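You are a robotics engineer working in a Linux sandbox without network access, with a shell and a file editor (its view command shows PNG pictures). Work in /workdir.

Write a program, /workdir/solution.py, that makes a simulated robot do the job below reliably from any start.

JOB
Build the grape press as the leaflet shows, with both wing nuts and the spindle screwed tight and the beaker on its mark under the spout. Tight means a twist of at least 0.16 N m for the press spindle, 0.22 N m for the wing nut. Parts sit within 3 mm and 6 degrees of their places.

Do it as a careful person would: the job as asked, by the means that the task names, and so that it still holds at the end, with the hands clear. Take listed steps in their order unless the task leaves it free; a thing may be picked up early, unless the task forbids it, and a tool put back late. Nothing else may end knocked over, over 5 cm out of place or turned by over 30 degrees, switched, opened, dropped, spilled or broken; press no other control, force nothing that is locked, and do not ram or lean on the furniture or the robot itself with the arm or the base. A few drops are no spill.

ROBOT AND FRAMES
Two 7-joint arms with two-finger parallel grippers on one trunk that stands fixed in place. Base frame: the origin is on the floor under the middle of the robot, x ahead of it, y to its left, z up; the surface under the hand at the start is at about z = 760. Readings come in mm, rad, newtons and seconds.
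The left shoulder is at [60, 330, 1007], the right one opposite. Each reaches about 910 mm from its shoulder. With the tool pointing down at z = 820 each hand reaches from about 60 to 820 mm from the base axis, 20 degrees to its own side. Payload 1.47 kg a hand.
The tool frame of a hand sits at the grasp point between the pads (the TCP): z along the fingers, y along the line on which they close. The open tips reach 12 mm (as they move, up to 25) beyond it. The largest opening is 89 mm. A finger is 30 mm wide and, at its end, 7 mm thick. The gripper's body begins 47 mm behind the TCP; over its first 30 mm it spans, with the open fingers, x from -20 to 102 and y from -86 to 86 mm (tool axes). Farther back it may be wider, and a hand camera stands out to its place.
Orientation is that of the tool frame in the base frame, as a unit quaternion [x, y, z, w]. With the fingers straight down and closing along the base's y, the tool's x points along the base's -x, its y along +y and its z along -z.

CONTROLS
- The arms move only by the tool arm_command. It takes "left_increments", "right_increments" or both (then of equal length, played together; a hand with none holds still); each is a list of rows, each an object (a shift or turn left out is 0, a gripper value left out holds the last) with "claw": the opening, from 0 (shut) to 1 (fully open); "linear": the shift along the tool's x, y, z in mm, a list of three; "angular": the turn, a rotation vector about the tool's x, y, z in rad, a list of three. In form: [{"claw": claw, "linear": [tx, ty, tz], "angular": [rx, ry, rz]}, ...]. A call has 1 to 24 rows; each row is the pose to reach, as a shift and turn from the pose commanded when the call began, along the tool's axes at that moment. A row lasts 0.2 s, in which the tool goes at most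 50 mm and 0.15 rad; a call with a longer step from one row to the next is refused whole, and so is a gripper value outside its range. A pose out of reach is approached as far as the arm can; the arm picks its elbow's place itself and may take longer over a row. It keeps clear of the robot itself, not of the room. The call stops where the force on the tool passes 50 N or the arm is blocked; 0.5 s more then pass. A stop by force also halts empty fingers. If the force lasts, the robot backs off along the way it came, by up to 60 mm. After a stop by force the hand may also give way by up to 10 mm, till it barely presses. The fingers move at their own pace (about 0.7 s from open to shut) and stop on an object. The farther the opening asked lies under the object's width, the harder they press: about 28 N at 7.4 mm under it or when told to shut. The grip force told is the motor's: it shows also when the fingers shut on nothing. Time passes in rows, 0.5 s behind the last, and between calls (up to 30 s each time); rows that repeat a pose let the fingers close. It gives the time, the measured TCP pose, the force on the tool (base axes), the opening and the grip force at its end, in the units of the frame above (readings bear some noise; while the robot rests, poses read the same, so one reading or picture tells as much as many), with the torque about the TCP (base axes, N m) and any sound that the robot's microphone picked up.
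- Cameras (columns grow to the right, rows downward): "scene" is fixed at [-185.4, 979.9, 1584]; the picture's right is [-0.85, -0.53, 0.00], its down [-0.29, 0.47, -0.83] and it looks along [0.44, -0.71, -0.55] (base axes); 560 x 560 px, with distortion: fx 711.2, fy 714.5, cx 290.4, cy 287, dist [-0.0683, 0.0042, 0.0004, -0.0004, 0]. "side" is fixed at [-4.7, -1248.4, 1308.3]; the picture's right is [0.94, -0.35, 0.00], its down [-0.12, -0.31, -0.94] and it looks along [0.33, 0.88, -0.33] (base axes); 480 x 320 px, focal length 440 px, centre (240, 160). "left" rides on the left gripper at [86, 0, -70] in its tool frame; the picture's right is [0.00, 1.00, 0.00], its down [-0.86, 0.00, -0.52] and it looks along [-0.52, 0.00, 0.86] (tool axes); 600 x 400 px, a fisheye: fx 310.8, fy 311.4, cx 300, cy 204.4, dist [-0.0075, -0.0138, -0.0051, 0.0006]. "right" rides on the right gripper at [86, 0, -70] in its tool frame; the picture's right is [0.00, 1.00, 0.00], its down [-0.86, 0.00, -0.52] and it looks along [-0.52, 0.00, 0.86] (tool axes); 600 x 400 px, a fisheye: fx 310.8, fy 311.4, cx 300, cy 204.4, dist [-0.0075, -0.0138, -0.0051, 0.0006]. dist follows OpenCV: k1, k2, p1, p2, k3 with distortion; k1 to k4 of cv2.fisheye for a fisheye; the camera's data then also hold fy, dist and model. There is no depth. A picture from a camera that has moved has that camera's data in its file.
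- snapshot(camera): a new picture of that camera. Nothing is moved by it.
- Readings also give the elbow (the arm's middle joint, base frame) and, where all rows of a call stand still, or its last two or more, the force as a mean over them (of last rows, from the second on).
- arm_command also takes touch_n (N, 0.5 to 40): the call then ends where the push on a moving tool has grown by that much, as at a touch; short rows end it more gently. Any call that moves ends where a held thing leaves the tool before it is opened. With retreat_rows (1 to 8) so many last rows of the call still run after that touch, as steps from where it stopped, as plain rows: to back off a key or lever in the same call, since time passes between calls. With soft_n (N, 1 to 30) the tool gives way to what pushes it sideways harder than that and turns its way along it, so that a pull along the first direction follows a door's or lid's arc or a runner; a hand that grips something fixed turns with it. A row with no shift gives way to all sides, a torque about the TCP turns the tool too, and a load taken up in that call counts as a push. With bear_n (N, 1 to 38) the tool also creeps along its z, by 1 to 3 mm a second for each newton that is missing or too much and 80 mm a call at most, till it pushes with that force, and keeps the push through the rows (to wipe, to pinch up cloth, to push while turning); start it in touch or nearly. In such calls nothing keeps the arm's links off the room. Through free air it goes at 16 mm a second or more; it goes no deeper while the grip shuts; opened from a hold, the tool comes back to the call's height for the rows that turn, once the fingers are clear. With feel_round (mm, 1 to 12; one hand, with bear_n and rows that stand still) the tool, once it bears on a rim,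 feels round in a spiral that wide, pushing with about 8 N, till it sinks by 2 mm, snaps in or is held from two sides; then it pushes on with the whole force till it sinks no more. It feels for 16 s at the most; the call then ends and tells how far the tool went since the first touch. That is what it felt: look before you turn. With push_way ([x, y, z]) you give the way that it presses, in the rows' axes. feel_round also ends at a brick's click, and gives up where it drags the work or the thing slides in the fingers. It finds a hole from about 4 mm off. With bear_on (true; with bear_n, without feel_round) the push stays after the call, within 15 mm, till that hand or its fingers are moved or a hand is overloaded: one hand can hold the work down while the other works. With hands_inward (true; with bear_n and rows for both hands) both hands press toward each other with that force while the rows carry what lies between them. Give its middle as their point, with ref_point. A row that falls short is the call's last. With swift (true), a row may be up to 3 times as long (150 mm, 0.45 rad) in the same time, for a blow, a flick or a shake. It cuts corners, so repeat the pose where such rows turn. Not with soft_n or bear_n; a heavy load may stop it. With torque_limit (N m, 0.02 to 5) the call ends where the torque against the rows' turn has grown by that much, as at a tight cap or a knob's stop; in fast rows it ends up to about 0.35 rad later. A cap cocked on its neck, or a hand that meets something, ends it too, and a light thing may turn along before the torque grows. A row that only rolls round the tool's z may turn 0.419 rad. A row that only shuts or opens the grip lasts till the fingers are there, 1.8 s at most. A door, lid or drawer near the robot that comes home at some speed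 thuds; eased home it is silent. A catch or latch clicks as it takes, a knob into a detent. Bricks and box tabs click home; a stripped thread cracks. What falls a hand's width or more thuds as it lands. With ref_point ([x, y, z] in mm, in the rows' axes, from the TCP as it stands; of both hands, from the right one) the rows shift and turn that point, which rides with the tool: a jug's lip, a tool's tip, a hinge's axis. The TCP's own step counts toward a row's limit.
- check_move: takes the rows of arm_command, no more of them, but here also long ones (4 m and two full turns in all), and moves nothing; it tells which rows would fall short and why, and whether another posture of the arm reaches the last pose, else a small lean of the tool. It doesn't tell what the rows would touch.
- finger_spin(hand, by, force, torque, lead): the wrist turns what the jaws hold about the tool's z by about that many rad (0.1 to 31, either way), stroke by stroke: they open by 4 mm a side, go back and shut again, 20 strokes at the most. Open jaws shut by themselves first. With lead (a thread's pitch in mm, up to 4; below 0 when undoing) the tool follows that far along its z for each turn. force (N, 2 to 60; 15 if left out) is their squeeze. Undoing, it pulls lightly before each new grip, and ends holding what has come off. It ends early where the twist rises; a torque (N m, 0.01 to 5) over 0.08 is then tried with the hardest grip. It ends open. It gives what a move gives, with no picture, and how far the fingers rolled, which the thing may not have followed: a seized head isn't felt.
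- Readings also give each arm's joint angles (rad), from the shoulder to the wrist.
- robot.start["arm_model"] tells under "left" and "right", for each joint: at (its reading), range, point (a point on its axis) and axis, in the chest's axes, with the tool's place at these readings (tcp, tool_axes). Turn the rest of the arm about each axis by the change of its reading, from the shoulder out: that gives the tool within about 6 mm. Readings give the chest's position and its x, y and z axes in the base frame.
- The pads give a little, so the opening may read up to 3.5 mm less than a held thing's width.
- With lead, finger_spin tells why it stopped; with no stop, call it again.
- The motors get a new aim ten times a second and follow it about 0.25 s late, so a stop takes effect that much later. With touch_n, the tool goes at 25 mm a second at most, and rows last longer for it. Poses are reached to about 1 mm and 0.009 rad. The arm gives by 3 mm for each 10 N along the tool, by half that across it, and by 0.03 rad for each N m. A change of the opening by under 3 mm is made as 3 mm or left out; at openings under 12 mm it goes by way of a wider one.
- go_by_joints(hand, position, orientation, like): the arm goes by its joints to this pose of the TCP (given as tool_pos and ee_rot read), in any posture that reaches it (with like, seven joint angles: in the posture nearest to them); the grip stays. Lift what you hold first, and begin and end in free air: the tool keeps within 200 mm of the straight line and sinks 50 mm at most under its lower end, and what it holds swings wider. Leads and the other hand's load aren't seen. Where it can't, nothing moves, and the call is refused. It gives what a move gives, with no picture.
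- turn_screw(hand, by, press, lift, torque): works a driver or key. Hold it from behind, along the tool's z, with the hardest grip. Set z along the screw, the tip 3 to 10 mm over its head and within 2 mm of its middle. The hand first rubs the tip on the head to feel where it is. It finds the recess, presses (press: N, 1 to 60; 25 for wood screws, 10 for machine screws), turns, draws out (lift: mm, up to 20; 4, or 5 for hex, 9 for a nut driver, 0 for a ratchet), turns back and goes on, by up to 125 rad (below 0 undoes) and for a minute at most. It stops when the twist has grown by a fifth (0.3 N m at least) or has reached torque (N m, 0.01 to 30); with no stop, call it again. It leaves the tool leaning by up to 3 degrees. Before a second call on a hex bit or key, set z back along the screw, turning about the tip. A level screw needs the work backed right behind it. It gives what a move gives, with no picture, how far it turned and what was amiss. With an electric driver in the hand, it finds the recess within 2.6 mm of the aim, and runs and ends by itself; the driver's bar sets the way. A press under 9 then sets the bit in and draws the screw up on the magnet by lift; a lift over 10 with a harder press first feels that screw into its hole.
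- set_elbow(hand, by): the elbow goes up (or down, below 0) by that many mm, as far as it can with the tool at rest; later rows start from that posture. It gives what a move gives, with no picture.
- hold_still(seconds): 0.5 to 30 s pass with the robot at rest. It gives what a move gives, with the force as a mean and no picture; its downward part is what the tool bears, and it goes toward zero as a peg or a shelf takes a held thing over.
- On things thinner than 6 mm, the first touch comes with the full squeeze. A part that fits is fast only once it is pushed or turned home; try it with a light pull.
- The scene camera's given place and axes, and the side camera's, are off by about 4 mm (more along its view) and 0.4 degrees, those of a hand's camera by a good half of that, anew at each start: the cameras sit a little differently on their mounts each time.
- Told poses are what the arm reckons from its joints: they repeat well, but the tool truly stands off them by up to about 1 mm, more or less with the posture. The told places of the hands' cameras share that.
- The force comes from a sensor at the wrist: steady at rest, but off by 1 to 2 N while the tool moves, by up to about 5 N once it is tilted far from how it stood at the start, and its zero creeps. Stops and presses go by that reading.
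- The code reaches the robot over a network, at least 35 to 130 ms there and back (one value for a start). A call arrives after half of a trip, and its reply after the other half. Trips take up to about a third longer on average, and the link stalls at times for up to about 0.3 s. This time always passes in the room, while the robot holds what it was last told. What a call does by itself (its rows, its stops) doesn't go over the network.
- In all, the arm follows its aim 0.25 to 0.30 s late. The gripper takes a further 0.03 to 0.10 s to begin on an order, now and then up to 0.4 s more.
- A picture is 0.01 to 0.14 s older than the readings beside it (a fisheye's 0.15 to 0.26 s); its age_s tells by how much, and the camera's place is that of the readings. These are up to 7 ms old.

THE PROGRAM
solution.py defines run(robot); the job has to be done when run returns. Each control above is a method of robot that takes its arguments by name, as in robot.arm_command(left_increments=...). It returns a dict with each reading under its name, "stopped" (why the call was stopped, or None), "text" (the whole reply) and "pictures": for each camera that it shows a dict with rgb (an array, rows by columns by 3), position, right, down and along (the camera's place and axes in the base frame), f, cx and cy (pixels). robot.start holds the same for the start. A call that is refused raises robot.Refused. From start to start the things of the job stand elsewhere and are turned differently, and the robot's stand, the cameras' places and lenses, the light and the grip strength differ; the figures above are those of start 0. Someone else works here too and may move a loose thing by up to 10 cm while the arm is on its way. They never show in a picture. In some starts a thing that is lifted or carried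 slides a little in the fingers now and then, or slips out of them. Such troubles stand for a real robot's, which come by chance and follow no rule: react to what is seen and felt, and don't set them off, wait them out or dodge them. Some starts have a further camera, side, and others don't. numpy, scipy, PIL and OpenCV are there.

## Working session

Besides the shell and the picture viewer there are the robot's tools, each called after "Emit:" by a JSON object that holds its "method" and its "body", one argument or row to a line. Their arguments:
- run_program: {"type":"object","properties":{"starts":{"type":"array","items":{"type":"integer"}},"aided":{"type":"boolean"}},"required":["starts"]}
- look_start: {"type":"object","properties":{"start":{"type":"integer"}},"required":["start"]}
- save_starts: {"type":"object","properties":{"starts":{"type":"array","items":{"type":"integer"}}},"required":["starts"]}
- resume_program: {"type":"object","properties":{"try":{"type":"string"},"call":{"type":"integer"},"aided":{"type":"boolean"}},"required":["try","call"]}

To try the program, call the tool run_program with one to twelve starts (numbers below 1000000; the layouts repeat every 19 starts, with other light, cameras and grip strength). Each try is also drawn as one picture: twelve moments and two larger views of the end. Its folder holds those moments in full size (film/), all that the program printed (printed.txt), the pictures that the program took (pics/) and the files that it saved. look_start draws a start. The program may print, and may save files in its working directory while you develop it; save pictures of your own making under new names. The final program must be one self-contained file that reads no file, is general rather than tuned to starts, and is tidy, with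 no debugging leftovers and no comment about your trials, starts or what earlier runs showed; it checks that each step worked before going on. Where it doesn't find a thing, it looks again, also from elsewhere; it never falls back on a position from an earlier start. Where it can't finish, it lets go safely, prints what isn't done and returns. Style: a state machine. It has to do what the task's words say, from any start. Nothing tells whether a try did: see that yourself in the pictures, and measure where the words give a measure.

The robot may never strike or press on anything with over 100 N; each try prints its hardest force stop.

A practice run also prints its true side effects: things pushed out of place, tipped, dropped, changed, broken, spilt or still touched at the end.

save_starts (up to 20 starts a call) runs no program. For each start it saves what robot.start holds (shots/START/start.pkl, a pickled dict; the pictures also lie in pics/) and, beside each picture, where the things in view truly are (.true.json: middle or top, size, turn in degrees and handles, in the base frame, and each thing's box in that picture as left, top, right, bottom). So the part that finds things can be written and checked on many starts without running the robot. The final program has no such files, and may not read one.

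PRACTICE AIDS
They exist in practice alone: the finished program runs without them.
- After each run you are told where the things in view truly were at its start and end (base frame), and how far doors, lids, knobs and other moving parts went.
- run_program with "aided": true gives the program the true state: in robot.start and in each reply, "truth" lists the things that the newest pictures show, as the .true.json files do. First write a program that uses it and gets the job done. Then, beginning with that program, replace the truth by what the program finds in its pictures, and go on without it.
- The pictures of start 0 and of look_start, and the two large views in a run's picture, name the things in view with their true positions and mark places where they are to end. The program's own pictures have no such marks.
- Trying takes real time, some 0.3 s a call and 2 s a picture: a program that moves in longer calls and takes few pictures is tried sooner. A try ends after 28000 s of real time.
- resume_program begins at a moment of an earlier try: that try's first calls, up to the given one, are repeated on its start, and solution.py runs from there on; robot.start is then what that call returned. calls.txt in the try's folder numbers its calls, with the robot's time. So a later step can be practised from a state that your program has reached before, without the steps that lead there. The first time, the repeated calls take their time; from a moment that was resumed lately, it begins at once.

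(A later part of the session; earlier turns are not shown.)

```bash
cd /workdir; cat src/j_job.py
```

```text
# ---------------------------------------------------------------- the job

ALL_ROUND = (0.55, 0.3, 0.15, 0.5)
TWO_SIDES = (0.25, 0.25)
CLOSE_UP = (0.35, 0.45, 0.3)
FEELERS = np.vstack([np.zeros((1, 3)), circle(1.7, 0, 6), circle(3.4, 0, 10, 0.3)])
SETBACKS = 10


class Job:
    """The state machine: each state is a method that does its work and gives the next state."""

    def __init__(self, robot):
        self.robot = robot
        self.right, self.left = self.arms = [Arm(robot, 'right'), Arm(robot, 'left')]
        self.scene = Scene([arm.chain.shoulder for arm in self.arms])
        self.pilot = Pilot(self.arms, self.scene)
        self.todo, self.press_in_doubt = list(STEPS), False
        self.arm = self.right
        self.thing = self.carry = self.stroke = self.hold = self.goal = self.near = None
        self.opening, self.setbacks, self.shoves, self.failed, self.surveys = OPEN, 0, 0, [], 0

    def run(self, state=None):
        state = state or self.find_press
        while state:
            try:
                state = state()
            except (Trouble, self.robot.Refused) as trouble:
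                print(f'{self.step.kind.name}, {state.__name__}: {trouble}')
                state = self.after_trouble(state)

    def after_trouble(self, state):
        self.setbacks += 1
        if state == self.give_up:
            return self.report
        if self.setbacks > SETBACKS:
            return self.give_up
        return state if state in (self.find_press, self.survey_mat, self.survey_rack) else self.recover

    @property
    def step(self):
        return self.todo[0]

    @property
    def press(self):
        return self.scene.one(PRESS).T

    # -- finding things

    def locate(self, kind, arm, centre, half, distance, views=()):
        """Finds one of the big things near a place, looking from more and more sides. Gives the pictures."""
        views = list(views)
        for aside in (np.zeros(3), *circle(half, 0, 4)):
            if self.scene.one(kind) or (views and self.scene.search(kind, views, centre, half, count=3)):
                return views
            views = views[-2:] + self.pilot.look_at(centre + aside, distance, TWO_SIDES, arm)
        raise Trouble(f'the {kind.name} is nowhere to be seen')

    def calibrate(self, arm):
        """Puts a hand camera's mount right, and the press's pose with it."""
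        views = self.pilot.look_at(apply(self.press, (0, 0, PLATE)), 280, ALL_ROUND, arm)
        fit = self.scene.fit_press(views, self.press, 5, camera=arm.camera)
        if len(views) < 3 or fit.match < 0.7 - 0.04 * self.setbacks:
            arm.camera.mount = MOUNT.copy()
            raise Trouble(f'the {arm.name} camera has no clear view of the press')
        self.scene.move_press(fit.T)

    def survey(self, tray, arm, side, kinds, small, nooks):
        """Finds a tray beside the press and the parts on it; small ones from close by."""
        views = self.locate(tray, arm, self.press[:3, 3] + (-35, 290 * side, BOARD), 130, 330)
        T = self.scene.one(tray).T
        if tray is RACK and self.missing(STAVE):
            self.scene.find_staves(views)
        for kind in kinds:
            self.scene.search(kind, views, T[:3, 3], 230, self.missing(kind))
        for nook in nooks:
            views += self.pilot.look_at(apply(T, nook), 230, (0.35, 0.35), arm)
        self.scene.search(small, views, apply(T, np.mean(nooks, 0)), 170, self.missing(small), count=4 * len(nooks))

    def missing(self, kind):
        return sum(step.kind is kind for step in self.todo) - len(self.scene.loose(kind))

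    def seek(self, kind, near, likely):
        """Looks for a part from close by: in some likely poses, round a place, then all over the work table."""
        tiles = apply(self.press, grid((-110, 70), span(540, 180), [BOARD]))
        for tile in (near, *sorted(tiles, key=lambda tile: math.dist(tile, near))):
            views = self.pilot.look_at(tile, 200 + kind.radius, CLOSE_UP)
            if poses := [T for T in likely if math.dist(apply(T, kind.middle)[:2], tile[:2]) < 130]:
                fit = self.scene.recognise(kind, views, poses, (3, 3, 3, 0.1, 0.1, 0.1))
                if fit.match > kind.sure + 0.07:
                    return self.scene.note(kind, fit.T)
            for unusual in (False, True) if views else ():
                for thing in self.scene.search(kind, views, tile, 130, unusual=unusual):
                    return thing
        return None

    def find_press(self):
        self.scene.things.clear()
        views = self.locate(PRESS, self.right, np.array([520, -100, TABLE]), 250, 440)
        self.locate(LEAFLET, self.right, self.press[:3, 3] + (240, -50, TABLE), 130, 440, views)
        for arm in self.arms[::-1]:
            self.calibrate(arm)
        return self.survey_mat

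    def survey_mat(self):
        self.survey(MAT, self.right, -1, (RING, HOOP, BEAKER), NUT, [(-100, -130, BOARD), (20, -130, BOARD)])
        return self.survey_rack

    def survey_rack(self):
        self.survey(RACK, self.left, 1, (YOKE, PLUNGER), SPINDLE, [BLOCK - 20 * EZ])
        return self.next_step

    # -- from one step to the next

    def next_step(self):
        self.thing, self.carry, self.setbacks, self.shoves, self.failed = None, None, 0, 0, []
        self.near = (self.scene.one(MAT if self.step.kind in (HOOP, RING, NUT, BEAKER) else RACK)).centre
        return self.plan if self.scene.loose(self.step.kind) else self.find

    def step_done(self):
        self.todo.pop(0)
        return self.next_step if self.todo else self.finish

    def find(self):
        """Forgets where the part was and looks for it anew."""
        likely = self.step.seatings(self.press) if self.carry else []
        likely += [holder.poses[0] for holder in holders(self.step.kind, self.scene.one(RACK).T)]
        if self.thing in self.scene.things:
            self.scene.things.remove(self.thing)
            likely.append(self.thing.T)
        self.thing = self.seek(self.step.kind, self.near, [T for T in likely if self.scene.is_new(self.step.kind, T)])
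        if self.thing is None:
            return self.survey_anew
        return self.seated if self.step.fits(inv(self.press) @ self.thing.T) else self.plan

    def plan(self):
        """Chooses a part, an arm and a grip; where the part lies too cramped for a good one, a shove."""
        loose = sorted(self.scene.loose(self.step.kind), key=lambda thing: math.dist(thing.centre, self.press[:3, 3]))
        things, place = [self.thing] if self.thing else loose, self.step.place(self.press)
        carry = best_carry(self.arms, self.scene, things, place, 0.3, self.failed)
        self.thing = carry.thing if carry else things[0]
        self.near = self.thing.centre
        if (not carry or carry.grip.risk) and self.shoves < 2:
            self.stroke = Planner(self.arms, self.scene, self.thing, 0.3).shove(self.scene.table_edge())
            if self.stroke:
                return self.shove
        carry = carry or best_carry(self.arms, self.scene, [self.thing], place, -1.5, self.failed)
        if not carry:
            raise Trouble('no grip fits in')
        self.carry, self.arm = carry, carry.arm
        return self.approach

    def shove(self):
        self.shoves += 1
        self.arm, q, (high, start, *_, end, away) = self.stroke
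        self.pilot.travel(self.arm, high, q)
        self.arm.jaws(0)
        self.arm.glide(shifted(start, 30 * EZ), touch_n=8)
        self.arm.trim()
        self.arm.feel(start, 3)
        self.arm.glide(shifted(end, EZ * (self.arm.aim[2, 3] - start[2, 3] + 0.5)), pace=4, touch_n=8)
        self.arm.glide(away)
        self.near = self.near + (end - start)[:3, 3] * 0.7
        return self.find

    # -- taking a part to its place

    def approach(self):
        """Brings the open hand over the part and makes sure that the part is still there."""
        carry, thing = self.carry, self.thing
        self.opening = carry.grip.width + SLACK
        self.failed.append((self.arm, carry.approach[0]))
        self.pilot.travel(self.arm, carry.approach[-1], carry.q_pick, self.opening)
        fit = self.scene.recognise(thing.kind, [self.arm.look()], [thing.T], (2, 2, 0.4, 1e-3, 1e-3, 1e-3), thing)
        if fit.match < 0.4 or apart(fit.T, thing.T)[0] > 4.5:
            raise Trouble('it is not where it was')
        thing.move(fit.T)
        return self.grasp

    def grasp(self):
        arm, grip = self.arm, self.carry.grip
        tool = self.thing.T @ grip.T
        arm.glide(tool @ pose((0, 0, -32)), touch_n=8)
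        arm.trim()
        idle = arm.force
        free = arm.feel(tool, 5)
        if apply(inv(arm.T), tool[:3, 3])[2] > 3:
            raise Trouble('the fingers met something')
        if free and self.scene.room(self.thing).hand_clearance(shifted(tool, -2 * EZ), self.opening, 0) < 0:
            arm.feel(shifted(tool, -3 * EZ), 2.5)
        arm.jaws(0)
        if not self.grips():
            raise Trouble('the fingers did not take it')
        self.hold = shifted(inv(grip.T), apply(inv(arm.T), tool[:3, 3]) * (1, 0, 1))
        aside = (self.carry.lift[0] - self.carry.approach[0])[:3, 3]
        free = arm.glide(shifted(arm.aim, aside), shifted(arm.aim, aside + 20 * EZ), touch_n=10)
        self.make_sure_of_hold()
        print('    load', arm.force - idle)
        if not free or idle[2] - arm.force[2] > self.thing.kind.weight + 1.5:
            raise Trouble('it is caught on something')
        return self.transport

    def grips(self):
        width = self.carry.grip.width
        return max(0.45 * width, width - 6) < self.arm.gap < width + 3

    def make_sure_of_hold(self):
        if not self.grips():
            raise Trouble('it has left the fingers')

    def transport(self):
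        self.pilot.travel(self.arm, self.carry.lower[-1], self.carry.q_place, None, self.thing, self.hold)
        return self.align

    def align(self):
        """Sees, in one picture, how the part sits in the fingers and where the press stands."""
        arm, thing, carry = self.arm, self.thing, self.carry
        self.make_sure_of_hold()
        view = arm.look()
        fit = fit_in_hand(thing.kind, self.hold, view)
        if fit.match < 0.25 and carry.place.final:
            raise Trouble('it has shifted in the fingers')
        self.hold, self.goal = inv(view.tool) @ fit.T, carry.goal
        thing.move(fit.T)
        if carry.place.final:
            seat = inv(self.press) @ carry.goal
            self.track_press([view])
            self.goal = self.press @ seat
        return self.seat

    def seat(self):
        """Lowers the part into its place; where it lands on a rim, tries a little aside."""
        arm, place = self.arm, self.carry.place
        tool = self.goal @ inv(self.hold)
        if apart(tool, self.carry.goal @ self.carry.grip.T)[1] > 0.35:
            raise Trouble('it has swung round in the fingers')
        arm.glide(shifted(tool, place.aside + EZ * (arm.aim[2, 3] - tool[2, 3])))
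        above = place.entry + 5
        for aside in FEELERS if place.entry else FEELERS[:1]:
            ways = [place.aside + EZ * above, place.aside + 1.5 * EZ, 4 * EZ] if place.aside.any() else [EZ * above]
            if arm.glide(*[shifted(tool, aside + way) for way in ways], touch_n=6):
                arm.trim()
            height = self.push_down(tool[2, 3], self.step.push if place.final else 5)
            self.make_sure_of_hold()
            if height < (min(0.7 * place.entry, 12) or 12):
                return self.release
            above = max(above, height + 4)
            arm.shift(EZ * (above - height), touch_n=20)
        raise Trouble('it does not go in')

    def push_down(self, bottom, force):
        """Pushes the held part down as long as it sinks. Gives how high it stays over its place."""
        arm, before = self.arm, np.inf
        while 1.0 < (height := arm.T[2, 3] - bottom) < before - 0.7:
            if before < np.inf:
                arm.aim = pose(arm.T[:3, 3], arm.aim[:3, :3])
            arm.feel(shifted(arm.aim, EZ * (bottom - 2.5 - arm.aim[2, 3])), force, 16)
            before = height
        return height

    def release(self):
        self.thing.move(self.arm.T @ self.hold)
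        self.near = self.thing.centre
        self.let_go(math.dist(self.carry.leave[0][:3, 3], self.carry.leave[-1][:3, 3]))
        if not self.carry.place.final:
            self.failed = []
            return self.find
        return self.check

    def let_go(self, back=50):
        self.hold = None
        self.arm.jaws(max(self.opening, self.arm.gap))
        self.arm.glide(self.arm.aim @ pose((0, 0, -back)), pace=20)

    def check(self):
        """Looks whether the part sits in its place."""
        thing, views = self.thing, [self.arm.look()]
        for last in (False, True):
            self.track_press(views)
            fit = self.scene.recognise(thing.kind, views, [thing.T], (1.5, 1.5, 1.5, 0.03, 0.03, 0.1), thing)
            if fit.match > 0.4 and self.step.fits(inv(self.press) @ fit.T):
                thing.move(fit.T)
                return self.seated
            views = last or self.pilot.look_at(thing.centre, 240, CLOSE_UP, self.arm)
        raise Trouble('it does not sit right')

    def track_press(self, views):
        """Follows the small shifts of the press."""
        fit = self.scene.fit_press(views, self.press, 2, self.thing)
        self.press_in_doubt = fit.match < 0.3
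        if self.press_in_doubt:
            raise Trouble('the press is not where it was')
        self.scene.move_press(fit.T)

    def seated(self):
        thing, step = self.thing, self.step
        thing.seat = step.nearest(inv(self.press) @ thing.T)
        thing.move(self.press @ thing.seat)
        return self.take_head if step.thread else self.step_done

    # -- screwing

    def take_head(self):
        """Brings the open hand down round the head of a nut or of the spindle."""
        thing, thread = self.thing, self.step.thread
        grip = downward((0, 0, thread.tips + finger_tip(thread.width)), 0)
        options = [(abs(arm.chain.roll(q) + 1.6) + 3 * arm.chain.strain(q) + (arm is not self.arm), arm, spin @ grip, q)
                   for arm in self.arms for spin in spins(round(2 * math.pi / thread.period))
                   for q in arm.chain.postures(thing.T @ pose(55 * EZ) @ spin @ grip)]
        if not options:
            raise Trouble('its head is out of reach')
        _, arm, grip, q = min(options, key=lambda option: option[0])
        self.arm, self.opening = arm, thread.sweep
        self.pilot.travel(arm, thing.T @ pose(55 * EZ) @ grip, q, self.opening)
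        view = arm.look()
        self.track_press([view])
        fit = self.scene.refit(thing, [view], (0.4, 0.4, 1, 0.01, 0.01, 0.1), 4, 3, 2, 2)
        if fit.match < 0.35:
            raise Trouble('its head is not where it was')
        tool = flat(*fit.T[:3, 3], yaw_of(fit.T)) @ grip
        arm.glide(shifted(tool, 30 * EZ))
        arm.trim()
        if not arm.feel(tool, 5):
            raise Trouble('the fingers met something')
        self.goal = shifted(tool, EZ * (self.step.seat[2, 3] - thread.sink - fit.T[2, 3]))
        return self.screw

    def screw(self):
        """Turns the head stroke by stroke, following the thread down, till the twist rises."""
        arm, thread = self.arm, self.step.thread
        tool, home = arm.aim, self.goal[2, 3]
        left = 2 * math.pi * ((tool[2, 3] - home) / thread.pitch + 3)
        end = thread.period * math.floor(5 / thread.period) / 2
        while left > 0:
            self.shut_on_head()
            stroke = end - arm.roll
            rolls = np.linspace(0, stroke, math.ceil(stroke / 0.22) + 1)[1:]
            sinks = np.minimum(rolls * thread.pitch / (2 * math.pi), tool[2, 3] - home)
            poses = [tool @ pose(EZ * (sink + 1), rot(EZ * roll)) for roll, sink in zip(rolls, sinks)]
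            if not arm.play(poses, torque_limit=0.13):
                arm.aim = flat(*tool[:2, 3], arm.T[2, 3], yaw_of(arm.aim) - yaw_of(tool)) @ pose(matrix=tool[:3, :3])
                return self.tighten
            left -= stroke
            tool = self.roll_back(poses[-1] @ pose(-EZ), 2 * end)
        raise Trouble('the thread does not take')

    def shut_on_head(self):
        self.arm.jaws(0)
        if abs(self.arm.gap - self.step.thread.width) > 4:
            raise Trouble('the fingers did not take its head')

    def roll_back(self, tool, angle):
        """Opens the fingers and turns them back round the head. Gives the tool's new pose."""
        self.arm.play([tool], self.opening)
        rolls = np.linspace(0, angle, math.ceil(angle / 0.4) + 1)[1:]
        if not self.arm.play([tool @ turn(-EZ * roll) for roll in rolls]):
            raise Trouble('the fingers met something')
        return self.arm.aim

    def tighten(self):
        """Turns on in small steps till the twist is well over what is asked."""
        arm, thread = self.arm, self.step.thread
        self.roll_back(arm.aim, thread.period * max(0, math.ceil((arm.roll - 1) / thread.period)))
        arm.rest()
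        idle, twists = arm.moment[2], [0, 0]
        self.shut_on_head()
        while np.mean(twists[-3:]) < thread.twist and twists[-1] < 1.7 * thread.twist:
            if arm.roll > 2.8:
                return self.screw_on
            arm.play([arm.aim @ turn(EZ * (0.05 if twists[-1] < 0.6 * thread.twist else 0.02))] * 3)
            twists.append(arm.moment[2] - idle)
        self.let_go(55)
        return self.check_home

    def screw_on(self):
        self.setbacks += 1
        if self.setbacks > SETBACKS:
            raise Trouble('it does not get tight')
        self.roll_back(self.arm.aim, math.pi)
        return self.screw

    def check_home(self):
        """Looks whether the tight part is all the way down."""
        thing, step, views = self.thing, self.step, [self.arm.look()]
        self.track_press(views)
        fit = self.scene.recognise(thing.kind, views, step.seatings(self.press), (0.4, 0.4, 2, 0.01, 0.01, 0.15), thing)
        print('    home', fit.match, fit.T[2, 3] - (step.seat[2, 3] - step.thread.sink))
        if fit.match < 0.35 or fit.T[2, 3] > step.seat[2, 3] - step.thread.sink + 2.5:
            raise Trouble('it is tight before it is down')
        thing.seat = step.nearest(inv(self.press) @ fit.T)
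        thing.move(self.press @ thing.seat)
        return self.step_done

    # -- when something goes wrong, and the end

    def recover(self):
        """Frees the hand, then takes a new look at the press and the part."""
        self.free_hand()
        if self.press_in_doubt or self.setbacks % 3 == 0:
            self.find_press_again()
        return self.find

    def find_press_again(self):
        views = self.pilot.look_at(apply(self.press, (0, 0, 850)), 340, CLOSE_UP)
        if len(views) < 2 or (fit := self.scene.search_press(views, self.thing)).match < 0.45:
            raise Trouble('the press is nowhere to be seen')
        self.scene.move_press(fit.T)
        self.press_in_doubt = False

    def survey_anew(self):
        """Starts over with the trays and the parts that are left."""
        self.surveys += 1
        if self.surveys > 2:
            return self.give_up
        self.find_press_again()
        self.scene.forget_loose_things()
        return self.survey_mat

    def free_hand(self):
        """Puts a held part back where it was taken from, and draws the hand away."""
        arm, carry = self.arm, self.carry
        if self.hold is not None and self.grips():
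            if arm.aim[2, 3] < carry.lower[-1][2, 3] and apart(arm.aim, carry.lower[0])[0] < apart(arm.aim, carry.lift[0])[0]:
                arm.shift(EZ * (carry.lower[-1][2, 3] - arm.aim[2, 3]), touch_n=20)
            if math.dist(arm.aim[:2, 3], carry.lift[0][:2, 3]) > 8:
                self.pilot.travel(arm, carry.lift[-1], carry.q_pick, None, self.thing, self.hold)
            arm.feel(carry.lift[0], 6, 30)
        elif self.hold is not None:
            self.near = np.array([*arm.T[:2, 3], BOARD])
        if self.hold is not None or self.scene.room().clearance(placed(load_balls(arm.gap), arm.T), BERTH) < BERTH:
            self.let_go()

    def give_up(self):
        self.free_hand()
        return self.finish

    def finish(self):
        for arm in self.arms:
            self.pilot.park(arm)
        return self.report

    def report(self):
        if self.todo:
            print('Not done:', ', '.join(step.kind.name for step in self.todo))
        else:
            print('The grape press is built.')


def run(robot):
    Job(robot).run()
```

```bash
cd /workdir; cat dev/t.py; cat dev/dbg.py; cat dev/pl.py; cat /tmp/q3.py; ls runs | tail -30; df -h /workdir | tail -1
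```

```text
import glob,pickle,sys,time
sys.path.insert(0,'/workdir/dev')
import os
for _f in sorted(glob.glob('/workdir/src/*.py')): exec(compile(open(_f).read(),_f,'exec'))
np.set_printoptions(suppress=True,precision=2,linewidth=200)
def save(path,rgb): cv2.imwrite(path,cv2.cvtColor(np.ascontiguousarray(rgb),cv2.COLOR_RGB2BGR))
def survey(s,told=False):
    f=glob.glob(f'/workdir/runs/00[67]_start{s}/e.pkl')[0]
    L=pickle.load(open(f,'rb')); cams={'l':Camera(),'r':Camera()}; V={}
    for tag,p,tp,tR,gap in L[2:-1]:
        tool=pose(tp,tR)
        if told: tool=frame(p['position'],p['along'],p['right'])@inv(MOUNT)
        V[tag]=View(p,cams['l' if tag[0] in 'ls' else 'r'],tool,gap)
    return V,cams,L[-1][1]
def overlay(view,items,size=400,pad=12,gamma=0.75,dots=True,text=None,box=None):
    pts=[]
    for shape,T in items:
        rows=shape.seen_from(apply(inv(T),view.pose[:3,3])); pts.append(view.project(apply(T,rows[:,:3])))
    uv=np.vstack(pts) if pts else np.zeros((0,2))
    if box is None:
        lo=np.clip(uv.min(0)-pad,0,[560,360]); hi=np.clip(uv.max(0)+pad,40,[600,400])
    else: lo,hi=np.array(box[:2],float),np.array(box[2:],float)
    s=size/max(hi-lo); mid=(lo+hi)/2
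    A=np.array([[s,0,size/2-s*mid[0]],[0,s,size/2-s*mid[1]]])
    im=cv2.warpAffine((255*(view.rgb/255.)**gamma).astype(np.uint8),A,(size,size),flags=cv2.INTER_CUBIC)
    if dots:
        for u in uv@A[:,:2].T+A[:,2]: cv2.circle(im,tuple(int(x) for x in np.round(u*8)),7,(0,255,255),-1,cv2.LINE_AA,3)
    if text: cv2.putText(im,text,(4,16),0,0.5,(255,255,255),1,cv2.LINE_AA)
    return im
def sheet(ims,cols,path='/workdir/pics/a.png'):
    ims=list(ims)
    while len(ims)%cols: ims.append(ims[0]*0)
    save(path,np.vstack([np.hstack(ims[i:i+cols]) for i in range(0,len(ims),cols)]))
def show(T): return np.r_[T[:3,3],np.degrees([yaw_of(T),tilt_of(T)])]
def loadlog(run):
    D=pickle.load(open(glob.glob(f'/workdir/runs/{run}*/log.pkl')[0],'rb')); cams={}; V=[]
    for v in D['views']:
        c=cams.setdefault(v['cam'],Camera()); c.mount=v['mount']; p=v['picture']
        if np.ndim(p['rgb'])<3: p['rgb']=cv2.imdecode(p['rgb'],1)
        V.append(View(p,c,v['tool'],v['gap']))
    return V,D
def diff(A,B): return np.r_[A[:3,3]-B[:3,3],np.degrees(rotvec(A@inv(B)))]
from scipy.optimize import least_squares
def pfit(build,par,free,sets,reaches=(4,3,2,2,1.5),blockers=None,fitpose=True):
    """sets: list of [T, views]; shape parameters shared"""
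    par=dict(par)
    for reach in reaches:
        sh=build(par); E=sh.edges
        J=np.array([(build(dict(par,**{k:par[k]+1e-3})).edges[:,:3]-E[:,:3])/1e-3 for k in free]).reshape(len(free),len(E),3)
        A=[];b=[];w=[]; n=len(free)+6*len(sets)
        for j,(T,views) in enumerate(sets):
            for v in views:
                eye=apply(inv(T),v.pose[:3,3]); idx=np.nonzero(sh.facing(eye))[0]
                for s in sh.solids: idx=idx[~s.hides(E[idx,:3],eye)]
                idx=idx[v.shows(apply(T,E[idx,:3]),blockers[j] if blockers else ())]
                if not len(idx): continue
                P=apply(T,E[idx,:3]); W=E[idx,3:6]@T[:3,:3].T; uv=v.project(P); al=unit(v.project(P+W)-uv)
                off,cl=v.nearest_edges(uv,al,reach); N=np.cross(unit(P-v.pose[:3,3]),W); ln=np.linalg.norm(N,axis=1); N=unit(N)
                N=N*((v.project(P+N)-uv)*al[:,::-1]*(-1,1)).sum(1)[:,None]
                r=np.zeros((len(P),n)); r[:,:len(free)]=np.einsum('knj,nj->nk',J[:,idx]@T[:3,:3].T,N)
                if fitpose: r[:,len(free)+6*j:len(free)+6*j+6]=np.hstack([N,np.cross(P-T[:3,3],N)/20])
                A.append(r);b.append(off);w.append(cl*ln)
        A=np.vstack(A);b=np.concatenate(b);w=np.concatenate(w);x=np.zeros(n)
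        for i in range(5):
            t=w/(1+((A@x-b)/(0.15+reach/5))**2); x=np.linalg.solve(A.T@(A*t[:,None])+np.eye(n)*1.0,A.T@(b*t))
        for k,d in zip(free,x): par[k]+=d
        for j,s in enumerate(sets): s[0]=nudged(s[0],x[len(free)+6*j:len(free)+6*j+6]*[1,1,1,.05,.05,.05],s[0][:3,3])
    print({k:round(float(par[k]),2) for k in free},'med',np.median(np.abs(A@x-b)[w>0.2]).round(2))
    return par
def calib(s):
    V,cams,tr=survey(s,True); b=[t for t in tr if t['name']=='grape press base'][0]
    a=math.radians(b['yaw']+90); T0=flat(b['centre'][0]+30*math.cos(a),b['centre'][1]+30*math.sin(a),0,a)
    f=Fit(PRESS.shape,T0,[V[k] for k in('p0','p1','p2','r0','r1')],(5,5,.5,1e-3,1e-3,.1),camera=cams['r']).run(5,4,3,2,2,1.5)
    g=Fit(PRESS.shape,f.T,[V[k] for k in('l0','l1','s0','s1')],(1,1,.3,1e-3,1e-3,.003),camera=cams['l']).run(6,5,4,3,2,2,1.5)
    return V,f.T,tr
np.set_printoptions(legacy='1.25')


# ---- DEBUG
import pickle, time, os, glob
np.set_printoptions(suppress=True,precision=2,linewidth=200,legacy='1.25')
LOG=[]; TRACE=[]; FITS=[]; CALLS=[0]; NOW=[0.0]; CK={}
import builtins
OUT=open('log.txt','w',buffering=1); NOTES=[]
def print(*a,**k):
    builtins.print(*a,file=OUT,**k)
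    if str(a[0])[:1].isalpha(): NOTES.append(f'{CALLS[0]}:{a[0]}')
def show(T): return np.r_[T[:3,3],np.degrees([yaw_of(T),tilt_of(T)])].round(1)
def diff(A,B): return np.r_[A[:3,3]-B[:3,3],np.degrees(rotvec(A@inv(B)))].round(1)
_vinit=View.__init__
def _vi(self,picture,camera,tool,gap):
    _vinit(self,picture,camera,tool,gap); self.n=len(LOG)
    LOG.append(dict(picture=dict(picture,rgb=cv2.imencode('.png',np.asarray(picture['rgb']))[1]),tool=tool,gap=gap,camera=camera,call=CALLS[0]))
View.__init__=_vi
def note(tag,fit,T0,name=''):
    FITS.append((tag,name,[v.n for v in fit.views],T0,fit.T))
    print(f'    {tag} {name} v{[v.n for v in fit.views]} m{fit.match:.2f} e{fit.evidence:.0f} d{diff(fit.T,T0)}')
def wrapm(cls,name,f):
    old=getattr(cls,name); setattr(cls,name,lambda self,*a,**k:f(old,self,*a,**k))
def _refit(old,self,thing,*a,**k):
    f=old(self,thing,*a,**k)
    if len(f.views)==1 or thing.kind is not STAVE: note('refit',f,thing.T,thing.kind.name)
    return f
wrapm(Scene,'refit',_refit)
def _rec(old,self,kind,views,poses,*a,**k):
    f=old(self,kind,views,poses,*a,**k); note('rec',f,min(poses,key=lambda T:np.dot(apart(T,f.T),(1,20))),kind.name); return f
wrapm(Scene,'recognise',_rec)
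def _fp(old,self,views,T,*a,**k):
    f=old(self,views,T,*a,**k); note('press',f,T,'press base')
    if k.get('camera'): print('    mount',diff(k['camera'].mount,MOUNT),show(f.T))
    return f
wrapm(Scene,'fit_press',_fp)
def _search(old,self,kind,views,*a,**k):
    t=time.process_time(); r=old(self,kind,views,*a,**k)
    for x in r: FITS.append(('search',kind.name,[v.n for v in views],x.T,x.T))
    print(f'    search {kind.name} v{[v.n for v in views]} {k} {time.process_time()-t:.1f}s',[(x.centre.round(1),x.T[:3,2].round(2),round(math.degrees(yaw_of(x.T)))) for x in r]); return r
wrapm(Scene,'search',_search)
_fih=fit_in_hand
def fit_in_hand(kind,hold,view):
    f=_fih(kind,hold,view); FITS.append(('hand',kind.name,[view.n],view.tool@hold,f.T))
    H=inv(view.tool)@f.T; print(f'    hand {kind.name} v{view.n} m{f.match:.2f} d{diff(H,hold)}'); return f
def _take(old,self,reply,*a):
    r=old(self,reply,*a); NOW[0]=reply['time']
    extra=[l[:150] for l in self.text.split('\n') if l and not l.startswith(('left_','right_','chest','time')) and 'allow a turn' not in l and 'as much as was asked' not in l and 'amount asked' not in l]
    if extra and CALLS[0]: print('    !',CALLS[0],extra)
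    return r
wrapm(Arm,'take',_take)
def _feel(old,self,target,*a):
    r=old(self,target,*a); print(f'    feel {"free" if r else "touch"} {diff(self.T,target)[:3]} F{self.force}'); return r
wrapm(Arm,'feel',_feel)
def _play(old,self,poses,gap=None,**k):
    r=old(self,poses,gap,**k)
    if 'torque_limit' in k: print(f'    stroke {r} z{self.T[2,3]:.1f} roll {self.roll:.2f} F{self.force} M{self.moment[2]:.2f} gap{self.gap}')
    elif len(poses)==3 and poses[0] is poses[1]: print(f'{self.moment[2]:.2f}',end=' ')
    elif gap==0: print(f'    shut {self.gap} F{self.force}')
    return r
wrapm(Arm,'play',_play)
class Counted:
    def __init__(s,robot): s.r=robot; s.Refused=robot.Refused; s.start=robot.start
    def __getattr__(s,n):
        if n.startswith('__') or n=='r': raise AttributeError(n)
        f=getattr(s.r,n)
        def g(**k):
            CALLS[0]+=1
            try: r=f(**k)
            except s.Refused as e:
                print('    refused',CALLS[0],n,str(e)[:80]); TRACE.append((CALLS[0],n,k,None)); raise
            TRACE.append((CALLS[0],n,{a:(b[-1],len(b)) if a.endswith('increments') else b for a,b in k.items()},{a:b for a,b in r.items() if a not in('pictures','truth','text')})); return r
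        return g
KINDS={k.name:k for k in (PRESS,LEAFLET,RACK,MAT,STAVE,YOKE,PLUNGER,SPINDLE,RING,HOOP,BEAKER,NUT)}
def freeze(job,state):
    th=job.scene.things
    return dict(state=state,things=[(t.kind.name,t.T,t.seat) for t in th],thing=th.index(job.thing) if job.thing in th else None,
                todo=len(job.todo),arm=job.arm.name,near=job.near,opening=job.opening,goal=job.goal,phase=job.pilot.phase,active=[a.name for a in job.pilot.active],
                arms={a.name:(a.camera.mount.copy(),a.aim) for a in job.arms},start={k:job.robot.start[k] for k in ('arm_model','chest position','chest axes')})
def thaw(job,d):
    job.scene.things[:]=[Thing(KINDS[n],T) for n,T,_ in d['things']]
    for t,(_,_,seat) in zip(job.scene.things,d['things']): t.seat=seat
    job.thing=None if d['thing'] is None else job.scene.things[d['thing']]
    job.todo=STEPS[len(STEPS)-d['todo']:]; by={a.name:a for a in job.arms}
    job.arm=by[d['arm']]; job.near,job.opening,job.goal,job.pilot.phase=d['near'],d['opening'],d['goal'],d['phase']; job.pilot.active=[by[n] for n in d['active']]
    for n,(m,aim) in d['arms'].items(): by[n].camera.mount=m; by[n].aim=aim
STATES='shove survey_anew find_press_again find_press survey_mat survey_rack next_step find plan approach grasp transport align seat release check seated take_head screw tighten screw_on check_home recover give_up finish'.split()
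def trace(name):
    old=getattr(Job,name)
    def f(self):
        if name=='next_step' and STOP is not None and len(STEPS)-len(self.todo)>=STOP: return None
        if name in('survey_mat','survey_rack','next_step','find','plan','take_head','check'): CK[CALLS[0]]=freeze(self,name)
        print(f'[{CALLS[0]} t{NOW[0]:.0f} r{time.time()-T0:.0f}] {name}',f'=== {len(STEPS)-len(self.todo)} {self.step.kind.name}' if name=='next_step' else '')
        r=old(self)
        if name=='plan' and r==self.approach:
            c=self.carry; print('    %s w%.0f c%.2f/%.2f %.0f>%.0f'%(c.arm.name,c.grip.width,c.cost,c.grip.cost,np.degrees(lean(c.thing.T@c.grip.T)),np.degrees(lean(c.goal@c.grip.T))),'final' if c.place.final else 'PERCH',c.thing.centre.round(0))
        if name=='check' and self.thing: print('    off',diff(inv(self.press)@self.thing.T,self.step.nearest(inv(self.press)@self.thing.T)))
        return r
    f.__name__=name; setattr(Job,name,f)
for _n in STATES:
    if hasattr(Job,_n): trace(_n)
def judge(robot,job):
    tr={}
    for cam in ('scene','right','left'):
        for t in robot.snapshot(camera=cam).get('truth',[]): tr[t['name'],tuple(t['centre'])]=t
    tr=list(tr.values()); b=[t for t in tr if t['name']=='grape press base'][0]
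    a=math.radians(b['yaw']+90); a=a+np.clip(yaw_of(job.press)-a,-.0087,.0087)
    c=[np.array(b['centre'][:2])+30*np.array([math.cos(a),math.sin(a)])]
    st=[t['centre'][:2] for t in tr if 'stave' in t['name']]
    if len(st)==10 and math.dist(np.mean(st,0),c[0])<2: c+=[np.mean(st,0)]*2
    P=flat(*np.mean(c,0),0,a); out=[]; worst=0
    for t in tr:
        p=apply(inv(P),t['centre']); n=t['name'].split()[-1]
        if n=='stave': worst=max(worst,min(math.dist(p,apply(s.seat,(0,0,38))) for s in STEPS[:10]))
        elif n!='base':
            g=dict(hoop=(0,0,842),ring=(0,0,887.5),plunger=(0,0,872),yoke=(0,0,941),beaker=(-118,0,790)).get(n)
            if g: d=p-g; out.append('%s %.1f,%.1f,%.1f'%(n,*d)+(' %.0fd'%wrap(t['yaw']-b['yaw'],180) if n in('hoop','ring') else ''))
    print(f'TRUE staves({len(st)}) {worst:.1f}; '+'; '.join(sorted(out)))
RESUME=None; STOP=None; T0=time.time()
def run(robot):
    robot=Counted(robot); state=None
    if RESUME:
        d=pickle.load(open(f'/workdir/runs/{RESUME[0]}/log.pkl','rb'))['ck'][RESUME[1]]; CALLS[0]=RESUME[1]
        robot.start={**robot.start,**d['start']}
        if 'left_tool_pos' not in robot.start: robot.start={**robot.r.hold_still(seconds=0.5),**d['start']}; CALLS[0]+=1
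    job=Job(robot)
    if RESUME: thaw(job,d); state=getattr(job,d['state'])
    try:
        job.run(state)
        if 'truth' in robot.start: judge(robot,job)
    finally:
        pickle.dump(dict(views=[dict(v,camera=None,mount=v['camera'].mount,cam=id(v['camera'])) for v in LOG],fits=FITS,ck=CK,trace=TRACE),open('log.pkl','wb'))
        print(f'END calls {CALLS[0]} t{NOW[0]:.0f} real {time.time()-T0:.0f} cpu {time.process_time():.0f} left {len(job.todo)}'); builtins.print(' | '.join(NOTES[-3:]))
exec(open('/workdir/dev/t.py').read())
class FA:
    def __init__(s,st,name):
        s.name=name; chest=pose(st['chest position'],np.array(st['chest axes']).T); s.chain=Chain(st['arm_model'][name],chest)
KINDS={k.name:k for k in (PRESS,LEAFLET,RACK,MAT,STAVE,YOKE,PLUNGER,SPINDLE,RING,HOOP,BEAKER,NUT)}
def scene(s):
    st=pickle.load(open(f'/workdir/shots/{s%19}/start.pkl','rb')); arms=[FA(st,'right'),FA(st,'left')]
    sc=Scene([a.chain.shoulder for a in arms]); sc.things=[Thing(KINDS[n],T) for n,T in pickle.load(open(f'/tmp/scene{s}.pkl','rb'))]
    return arms,sc,sc.one(PRESS).T
def upto(sc,P,kind):
    for step in STEPS:
        if step.kind is kind: return step
        th=sc.one(step.kind)
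        if th: th.move(P@step.seat); th.seat=step.seat
def why(arms,sc,th,place,n=25):
    pl=Planner(arms,sc,th); seen={}
    for base,pinch,k,goal in pl.options(place):
        key=(PINCHES[th.kind].index(pinch),k); r=seen.setdefault(key,dict(low=round(np.degrees(lean(th.T@pinch.T@Pinch.TURNS[k]))),high=round(np.degrees(lean(goal@pinch.T@Pinch.TURNS[k]))),best=-99,pick=0,own=0,goal=0,ikp=set(),ikg=set(),ways=0,post=0))
        for g in pinch.grips(k):
            gap=g.width+SLACK; c=pl.clearance(pl.room,th.T@g.T,gap); r['best']=round(max(r['best'],c),1)
            if c<1: continue
            r['pick']+=1
            if pl.clearance(pl.own,g.T,gap)<1: continue
            r['own']+=1
            if pl.clearance(pl.room,goal@g.T,gap)<1: continue
            r['goal']+=1
            r['ikp']|={a.name[0] for a in arms if pl.postures(a,th.T@g.T)}; r['ikg']|={a.name[0] for a in arms if pl.postures(a,goal@g.T)}
            if r['ways']<3:
                h=pl.ways(g,th.T,np.zeros(3)); t=pl.ways(g,goal,place.aside); r['w']=(bool(h),bool(t)); r['ways']+=bool(h and t)
                if h and t: r['p']=[(bool(pl.posture(a,*h)),bool(pl.posture(a,*t[::-1]))) for a in arms]
            break
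    for k,r in list(seen.items())[:n]: print(k,r)
import re,glob,sys
for d in sorted(glob.glob(f'/workdir/runs/{sys.argv[1]}*')):
    kind=None; cur=None; out=[]
    for l in open(d+'/log.txt'):
        m=re.search(r'=== \d+ (.*)',l)
        if m: kind=m.group(1)
        m=re.match(r'\[(\d+) ',l)
        if m: call=int(m.group(1))
        if kind!=(sys.argv[2] if len(sys.argv)>2 else 'wing nut'): continue
        m=re.match(r'    (left|right) (w\d+) (c\S+) (\S+) (\w+)',l)
        if m: cur=[f'{call} {m.group(1)[0]} {m.group(2)} {m.group(3)} {m.group(4)} {m.group(5)[0]}']; out.append(cur)
        elif cur is None: continue
        elif l.startswith('    shut') and len(cur)<3 and not any('g=' in c for c in cur): cur.append('g='+l.split()[1])
        elif l.startswith('    hand'): cur.append(re.sub(r' +',' ',l[l.index(' m'):].strip()))
        elif re.match(r'[a-z]',l): cur.append('!!'+l.split(': ')[1].strip()[:22])
        elif 'check_home' in l: cur.append('OK')
    print(d[-2:]); [print('   ',' '.join(c)) for c in out]
017_start15
017_start2
018_start15
019_start15
020_start15
021_start19
021_start20
021_start21
021_start22
021_start23
021_start24
021_start25
021_start26
021_start27
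021_start28
021_start29
021_start30
022_start23
023_start31
023_start32
023_start33
023_start34
023_start35
023_start36
023_start37
023_start43
023_start45
023_start46
023_start48
023_start58
/dev/vda        252G  4.2G   78G   6% /
```

```bash
cd /workdir; for r in runs/023_*; do echo == $r; grep -n -E "shove|: " $r/printed.txt | grep -v -E "load|home" | head -14; done; python3 /tmp/q3.py 023 2>&1 | tail -50
```

```text
== runs/023_start31
== runs/023_start32
== runs/023_start33
== runs/023_start34
== runs/023_start35
== runs/023_start36
1:564:Not done: | 567:TRUE staves(10) 1.2; beaker 146.9,-412.9,0.0; hoop -132.1,-238.9,-64.0 -14d; plunger 50.9,352.1,-64.0; ring 7.9,-260.9,-108.5 0d; yoke -49.1,282.1,-162.0 | 567:END calls 567 t894 real 770 cpu 92 left 8
== runs/023_start37
== runs/023_start43
== runs/023_start45
1:812:Not done: | 815:TRUE staves(10) 1.4; beaker 101.8,-375.2,0.0; hoop 1.0,0.4,0.0 -90d; plunger 1.0,-0.6,0.0; ring 2.0,-0.7,-0.5 -90d; yoke 1.0,-0.6,0.0 | 815:END calls 815 t1577 real 1873 cpu 629 left 3
== runs/023_start46
== runs/023_start48
== runs/023_start58
    511 r w22 c1.05/0.51 15>0 P g=22.1 m0.78 d[-0.4 0.2 0.2 0. -1.1 0. ]
    543 r w40 c0.94/0.02 33>60 f g=40.0 m0.73 d[-0.2 0.2 -0.5 0.7 -0.7 -0.9] OK
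33
    397 r w40 c0.19/0.05 0>0 f g=39.5 m0.77 d[-0.5 0.1 0.6 -0.1 -1.1 0.1] OK
    492 r w22 c2.01/0.60 30>15 P g=22.0 !!it has left the finger
    522 r w40 c0.52/0.04 16>0 P g=39.9 m0.76 d[-0. 0.2 -0.3 -0.5 0.2 0.5]
    553 r w40 c1.00/0.02 37>60 f g=39.9 m0.71 d[-0.5 0.1 0.6 0.4 1.6 -0.5] OK
34
    387 r w40 c0.09/0.03 0>0 f g=39.5 m0.78 d[-0.3 0.4 -0.1 -0.6 -0.7 0.2] OK
    489 r w22 c1.06/0.51 16>0 P g=22.0 m0.70 d[-0.3 0.3 0.4 -0.3 -0.3 0.1]
    524 r w40 c0.93/0.02 34>60 f g=40.0 m0.73 d[-0.6 -0.1 0.3 -0.5 0.4 0.7] OK
35
    395 r w40 c1.03/0.62 19>15 P g=40.0 m0.65 d[-0. -0.1 0.3 -0.7 0.9 0.9]
    427 r w40 c0.97/0.02 35>60 f g=40.0 m0.71 d[-0.8 0. 0.8 0.1 -0.7 -0.2] OK
    531 r w40 c2.79/0.72 64>60 f g=40.0 m0.60 d[-0.2 0.1 0.8 0. -0.6 -0. ] OK
36
37
    381 r w22 c1.01/0.51 16>0 P g=22.0 m0.74 d[-0.4 0.3 -0.3 -0.1 -1.1 0.3]
    416 r w40 c0.92/0.02 33>60 f g=40.0 m0.77 d[-0.5 0. 0.2 -0.6 -0.1 0.9] OK
    530 r w22 c0.86/0.26 15>0 P g=22.0 m0.78 d[-0.1 0.3 -0.1 -0.1 0.3 -0.1]
    564 r w40 c0.93/0.02 35>60 f g=40.0 m0.74 d[-0.4 0.2 0.5 0. 0.2 -0.2] OK
43
    422 r w17 c0.52/0.17 0>0 f g=17.1 m0.63 d[-0.7 0.1 1.4 -0.4 0. -0.1] OK
    513 r w22 c1.43/0.07 26>30 P g=21.7 m0.28 d[-6.9 1.4 1.2 -2.1 6.3 1.8]
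    546 r w40 c0.35/0.03 26>15 P g=39.9 m0.67 d[ 0.1 0.2 0.2 -0.6 -0.3 0.7]
    577 r w40 c0.93/0.02 35>60 f g=39.9 m0.71 d[-0.3 -0.1 0.6 0.6 1. -0.4] OK
45
    450 r w22 c1.20/0.02 5>15 P g=21.9 m0.61 d[-0.2 0.3 0.2 0. 0.1 -0.5]
    482 r w40 c0.02/0.01 3>0 P g=40.0 m0.64 d[-0.2 0.2 -0.2 0.7 -0.5 -0.8]
    513 l w40 c1.02/0.03 49>45 f g=40.0 m0.80 d[-0.8 0.2 1.2 -0.4 2. 0.3] OK
    636 r w40 c0.75/0.33 23>15 P !!it is not where it was
    653 r w22 c2.02/0.07 36>45 P g=21.9 m0.70 d[-0.6 0.3 0.2 -0.2 0.1 0.3]
    686 r w40 c1.61/0.03 14>90 f g=40.0 !!the right arm was stop !!no grip fits in !!no grip fits in !!no grip fits in !!no grip fits in !!no grip fits in !!no grip fits in !!no grip fits in !!no grip fits in !!no grip fits in
46
    381 r w40 c1.42/0.18 35>60 f !!it is not where it was
    397 r w22 c1.01/0.26 15>0 P g=22.1 m0.74 d[-0.3 0.2 -0.1 -0.2 -0.7 0.2]
    430 r w40 c0.94/0.02 35>60 f g=40.0 m0.76 d[ 0.2 0.1 -0. 0.1 1.1 0. ] OK
    550 r w22 c1.37/0.82 15>0 P g=21.6 m0.61 d[-0.6 -0. 0.2 -0.2 0.8 0.5]
    583 r w40 c0.93/0.02 34>60 f g=40.0 m0.72 d[-0.5 0.2 0.3 0.8 0.2 -1.1] OK
48
    390 r w22 c1.08/0.02 6>15 P g=21.6 m0.46 d[-5.3 0.8 7.2 -0.8 -1.3 -1.9]
    420 r w40 c0.55/0.16 18>15 P g=40.0 m0.71 d[ 0.2 0.2 -0.5 0.1 0. 0. ]
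    451 r w40 c1.12/0.02 18>75 f g=40.0 m0.72 d[-0.8 0.2 -0.2 0.1 0. -0.4] OK
    577 r w22 c1.03/0.51 16>0 P g=21.6 m0.66 d[-0.3 -0. 0.3 -0.1 -0. 0. ]
    610 r w40 c1.12/0.02 19>75 f g=40.0 m0.74 d[-1. 0.3 0.3 0.6 0.1 -0.8] OK
58
    402 r w22 c1.42/0.05 15>30 P g=18.4 m0.34 d[-6.8 0.5 1.4 -1.2 -1.2 1.7]
    434 r w40 c1.46/0.05 45>60 f g=39.6 m0.80 d[ 0.2 -0.1 0.2 0.3 -0.4 -0.4] OK
    540 r w22 c1.08/0.51 19>0 P g=22.0 m0.72 d[-1.9 0.4 3.6 1.1 5.1 -1.9]
    575 l w40 c1.23/0.04 37>60 f g=39.6 m0.68 d[-0.8 -0.3 -0.2 -0.5 -0.1 1.1] OK
```

```bash
cd /workdir; for r in runs/023_*; do echo == $r; grep -E "\] shove|^[a-z].*: " $r/log.txt | cut -c1-100| head -12; done; grep -n -A12 "\] shove" runs/023_start37/log.txt | cut -c1-200 | head -40
```

```text
== runs/023_start31
[538 t870 r894] shove 
[557 t914 r950] shove 
== runs/023_start32
== runs/023_start33
wing nut, align: it has left the fingers
== runs/023_start34
== runs/023_start35
spindle, approach: it is not where it was
== runs/023_start36
lower hoop, grasp: the fingers did not take it
lower hoop, grasp: the fingers did not take it
lower hoop, grasp: the fingers did not take it
lower hoop, grasp: the fingers did not take it
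lower hoop, grasp: the fingers met something
lower hoop, grasp: the fingers did not take it
lower hoop, grasp: the fingers did not take it
lower hoop, grasp: the fingers did not take it
lower hoop, grasp: the fingers did not take it
lower hoop, grasp: the fingers did not take it
lower hoop, grasp: the fingers did not take it
== runs/023_start37
[510 t878 r863] shove 
== runs/023_start43
[402 t657 r599] shove 
spindle, approach: it is not where it was
== runs/023_start45
stave, transport: the right arm was stopped on its way
[429 t669 r642] shove 
wing nut, approach: it is not where it was
wing nut, transport: the right arm was stopped on its way
wing nut, plan: no grip fits in
wing nut, plan: no grip fits in
wing nut, plan: no grip fits in
wing nut, plan: no grip fits in
wing nut, plan: no grip fits in
wing nut, plan: no grip fits in
wing nut, plan: no grip fits in
wing nut, plan: no grip fits in
== runs/023_start46
wing nut, approach: it is not where it was
[531 t879 r839] shove 
== runs/023_start48
[558 t932 r927] shove 
== runs/023_start58
392:[510 t878 r863] shove 
393-    shut 0.0 F[-0.1  0.7 -0.2]
394-    feel free [ 0.3 -0.2  0.5] F[-0.4  0.4 -0.1]
395-[519 t905 r878] find 
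396-    rec wing nut v[71, 72, 73] m0.15 e-151 d[-0.1 -2.5 -2.   9.2 -4.8  4.1]
397-    search wing nut v[71, 72, 73] {'unusual': False} 4.5s [(array([ 387.2, -665.5,  768.3]), array([ 0.87, -0.49, -0.08]), 59)]
398-[530 t920 r896] plan 
399-    right w22 c0.86/0.26 15>0 PERCH [ 387. -665.  768.]
400-[530 t920 r905] approach 
401-    rec wing nut v[74] m0.84 e83 d[ 0.3 -0.4  0.1 -0.   0.  -0. ]
402-[534 t937 r914] grasp 
403-    feel free [-0.1  0.2  0.3] F[-0.4  0.1  0. ]
404-    feel touch [-0.  -0.1  3.3] F[-0.6  0.4  0.4]
```

```bash
cd /workdir; awk '/^\[65[0-9] /,/^\[760 /' runs/023_start45/log.txt | cut -c1-220 | head -90
```

```text
[653 t1061 r1040] plan 
    right w22 c2.02/0.07 36>45 PERCH [ 311. -442.  777.]
[653 t1061 r1065] approach 
    rec wing nut v[91] m0.77 e68 d[ 0.5  0.3  0.1  0.  -0.   0. ]
[657 t1090 r1078] grasp 
    feel free [0.2 0.3 0.3] F[-0.1 -0.8  0.1]
    shut 21.9 F[-0.2 -1.   0.1]
    load [ 0.1 -0.2 -0.3]
[662 t1097 r1083] transport 
[666 t1107 r1094] align 
    hand wing nut v92 m0.70 d[-0.6  0.3  0.2 -0.2  0.1  0.3]
[668 t1108 r1097] seat 
    feel touch [-1.6  0.2  3.5] F[-2.1 -2.2  0.5]
    feel free [0.2 0.1 3.6] F[-3.3 -3.1  4.8]
[673 t1115 r1103] release 
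[675 t1117 r1104] find 
    ! 676 ['right hand out of reach, approached as far as the arm can: row 1 (row 1: the arm would meet the other arm; short by 20.0 mm and 0.0 rad)']
    rec wing nut v[93, 94, 95] m0.57 e109 d[-0.3 -1.3 -0.5  3.4  9.4  1.3]
    search wing nut v[93, 94, 95] {'unusual': False} 3.8s [(array([383. , 190.4, 791.6]), array([ 0.01, -1.  , -0.07]), -179)]
[686 t1131 r1120] plan 
    right w40 c1.61/0.03 14>90 final [383. 190. 792.]
[686 t1131 r1128] approach 
    rec wing nut v[96] m0.61 e44 d[ 0.1 -0.5 -0.2  0.  -0.  -0. ]
[690 t1148 r1136] grasp 
    feel free [0.  0.4 0.4] F[ 0.1 -1.1 -0.2]
    shut 40.0 F[-0.1 -1.1 -0.1]
    load [ 0.2 -0.2 -0.2]
[695 t1156 r1140] transport 
    ! 696 ['heard: thud', 'stopped in row 8 (right hand): the held thing left the tool; the commanded pose is now the measured one']
wing nut, transport: the right arm was stopped on its way
[696 t1158 r1142] recover 
[698 t1161 r1144] find 
    rec wing nut v[97, 98, 99] m0.13 e-172 d[-1.5  0.5 -3.5 -0.4 -5.4 -1.7]
    search wing nut v[97, 98, 99] {'unusual': False} 4.6s [(array([358. , 189.7, 778.2]), array([-0.97,  0.23, -0.03]), -104)]
[709 t1174 r1159] plan 
wing nut, plan: no grip fits in
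[709 t1174 r1226] recover 
[709 t1174 r1226] find_press_again 
    press press base v[100, 101, 102] m0.62 e2621 d[-1.2 -0.5 -0.3  0.   0.1 -0. ]
[719 t1216 r1249] find 
    rec wing nut v[103, 104, 105] m0.69 e182 d[-0.1 -0.2  0.2  0.5 -0.6 -0. ]
[728 t1228 r1259] plan 
wing nut, plan: no grip fits in
[728 t1228 r1312] recover 
[728 t1228 r1312] find 
    rec wing nut v[106, 107, 108] m0.67 e175 d[ 0.3 -0.1  0.4  0.3 -0.3  0.1]
[737 t1269 r1334] plan 
wing nut, plan: no grip fits in
[737 t1269 r1392] recover 
[737 t1269 r1392] find 
    rec wing nut v[109, 110, 111] m0.71 e205 d[-0.2 -0.1  0.1  0.4 -0.5 -0.3]
[746 t1310 r1415] plan 
wing nut, plan: no grip fits in
[746 t1310 r1466] recover 
[746 t1310 r1466] find_press_again 
    press press base v[112, 113, 114] m0.61 e2481 d[-0.6  0.3 -0.3  0.   0.  -0. ]
[755 t1351 r1484] find 
    rec wing nut v[115, 116, 117] m0.67 e167 d[ 0.2  0.3 -0.2 -1.  -0.3  0.5]
[764 t1364 r1494] plan 
wing nut, plan: no grip fits in
[764 t1364 r1550] recover 
[764 t1364 r1550] find 
    rec wing nut v[118, 119, 120] m0.72 e212 d[ 0.  -0.1  0.1  0.6  0.4 -0.2]
[773 t1405 r1572] plan 
wing nut, plan: no grip fits in
[773 t1405 r1627] recover 
[773 t1405 r1627] find 
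    rec wing nut v[121, 122, 123] m0.68 e181 d[-0.  -0.1 -0.   0.1  0.6 -0. ]
[782 t1446 r1647] plan 
wing nut, plan: no grip fits in
[782 t1446 r1703] recover 
[782 t1446 r1703] find_press_again 
    press press base v[124, 125, 126] m0.62 e2601 d[-0.1  0.1  0.   0.   0.   0. ]
[791 t1488 r1724] find 
    rec wing nut v[127, 128, 129] m0.66 e167 d[ 0.   0.2 -0.5  0.1  0.9  0.1]
[800 t1500 r1734] plan 
wing nut, plan: no grip fits in
[800 t1500 r1785] recover 
[800 t1500 r1785] find 
    rec wing nut v[130, 131, 132] m0.66 e167 d[-0.  -0.2  0.7 -0.3 -2.   0.1]
[809 t1540 r1806] plan 
wing nut, plan: no grip fits in
[809 t1540 r1854] give_up 
[809 t1540 r1854] finish 
Not done: wing nut, spindle, beaker
TRUE staves(10) 1.4; beaker 101.8,-375.2,0.0; hoop 1.0,0.4,0.0 -90d; plunger 1.0,-0.6,0.0; ring 2.0,-0.7,-0.5 -90d; yoke 1.0,-0.6,0.0
END calls 815 t1577 real 1873 cpu 629 left 3
```

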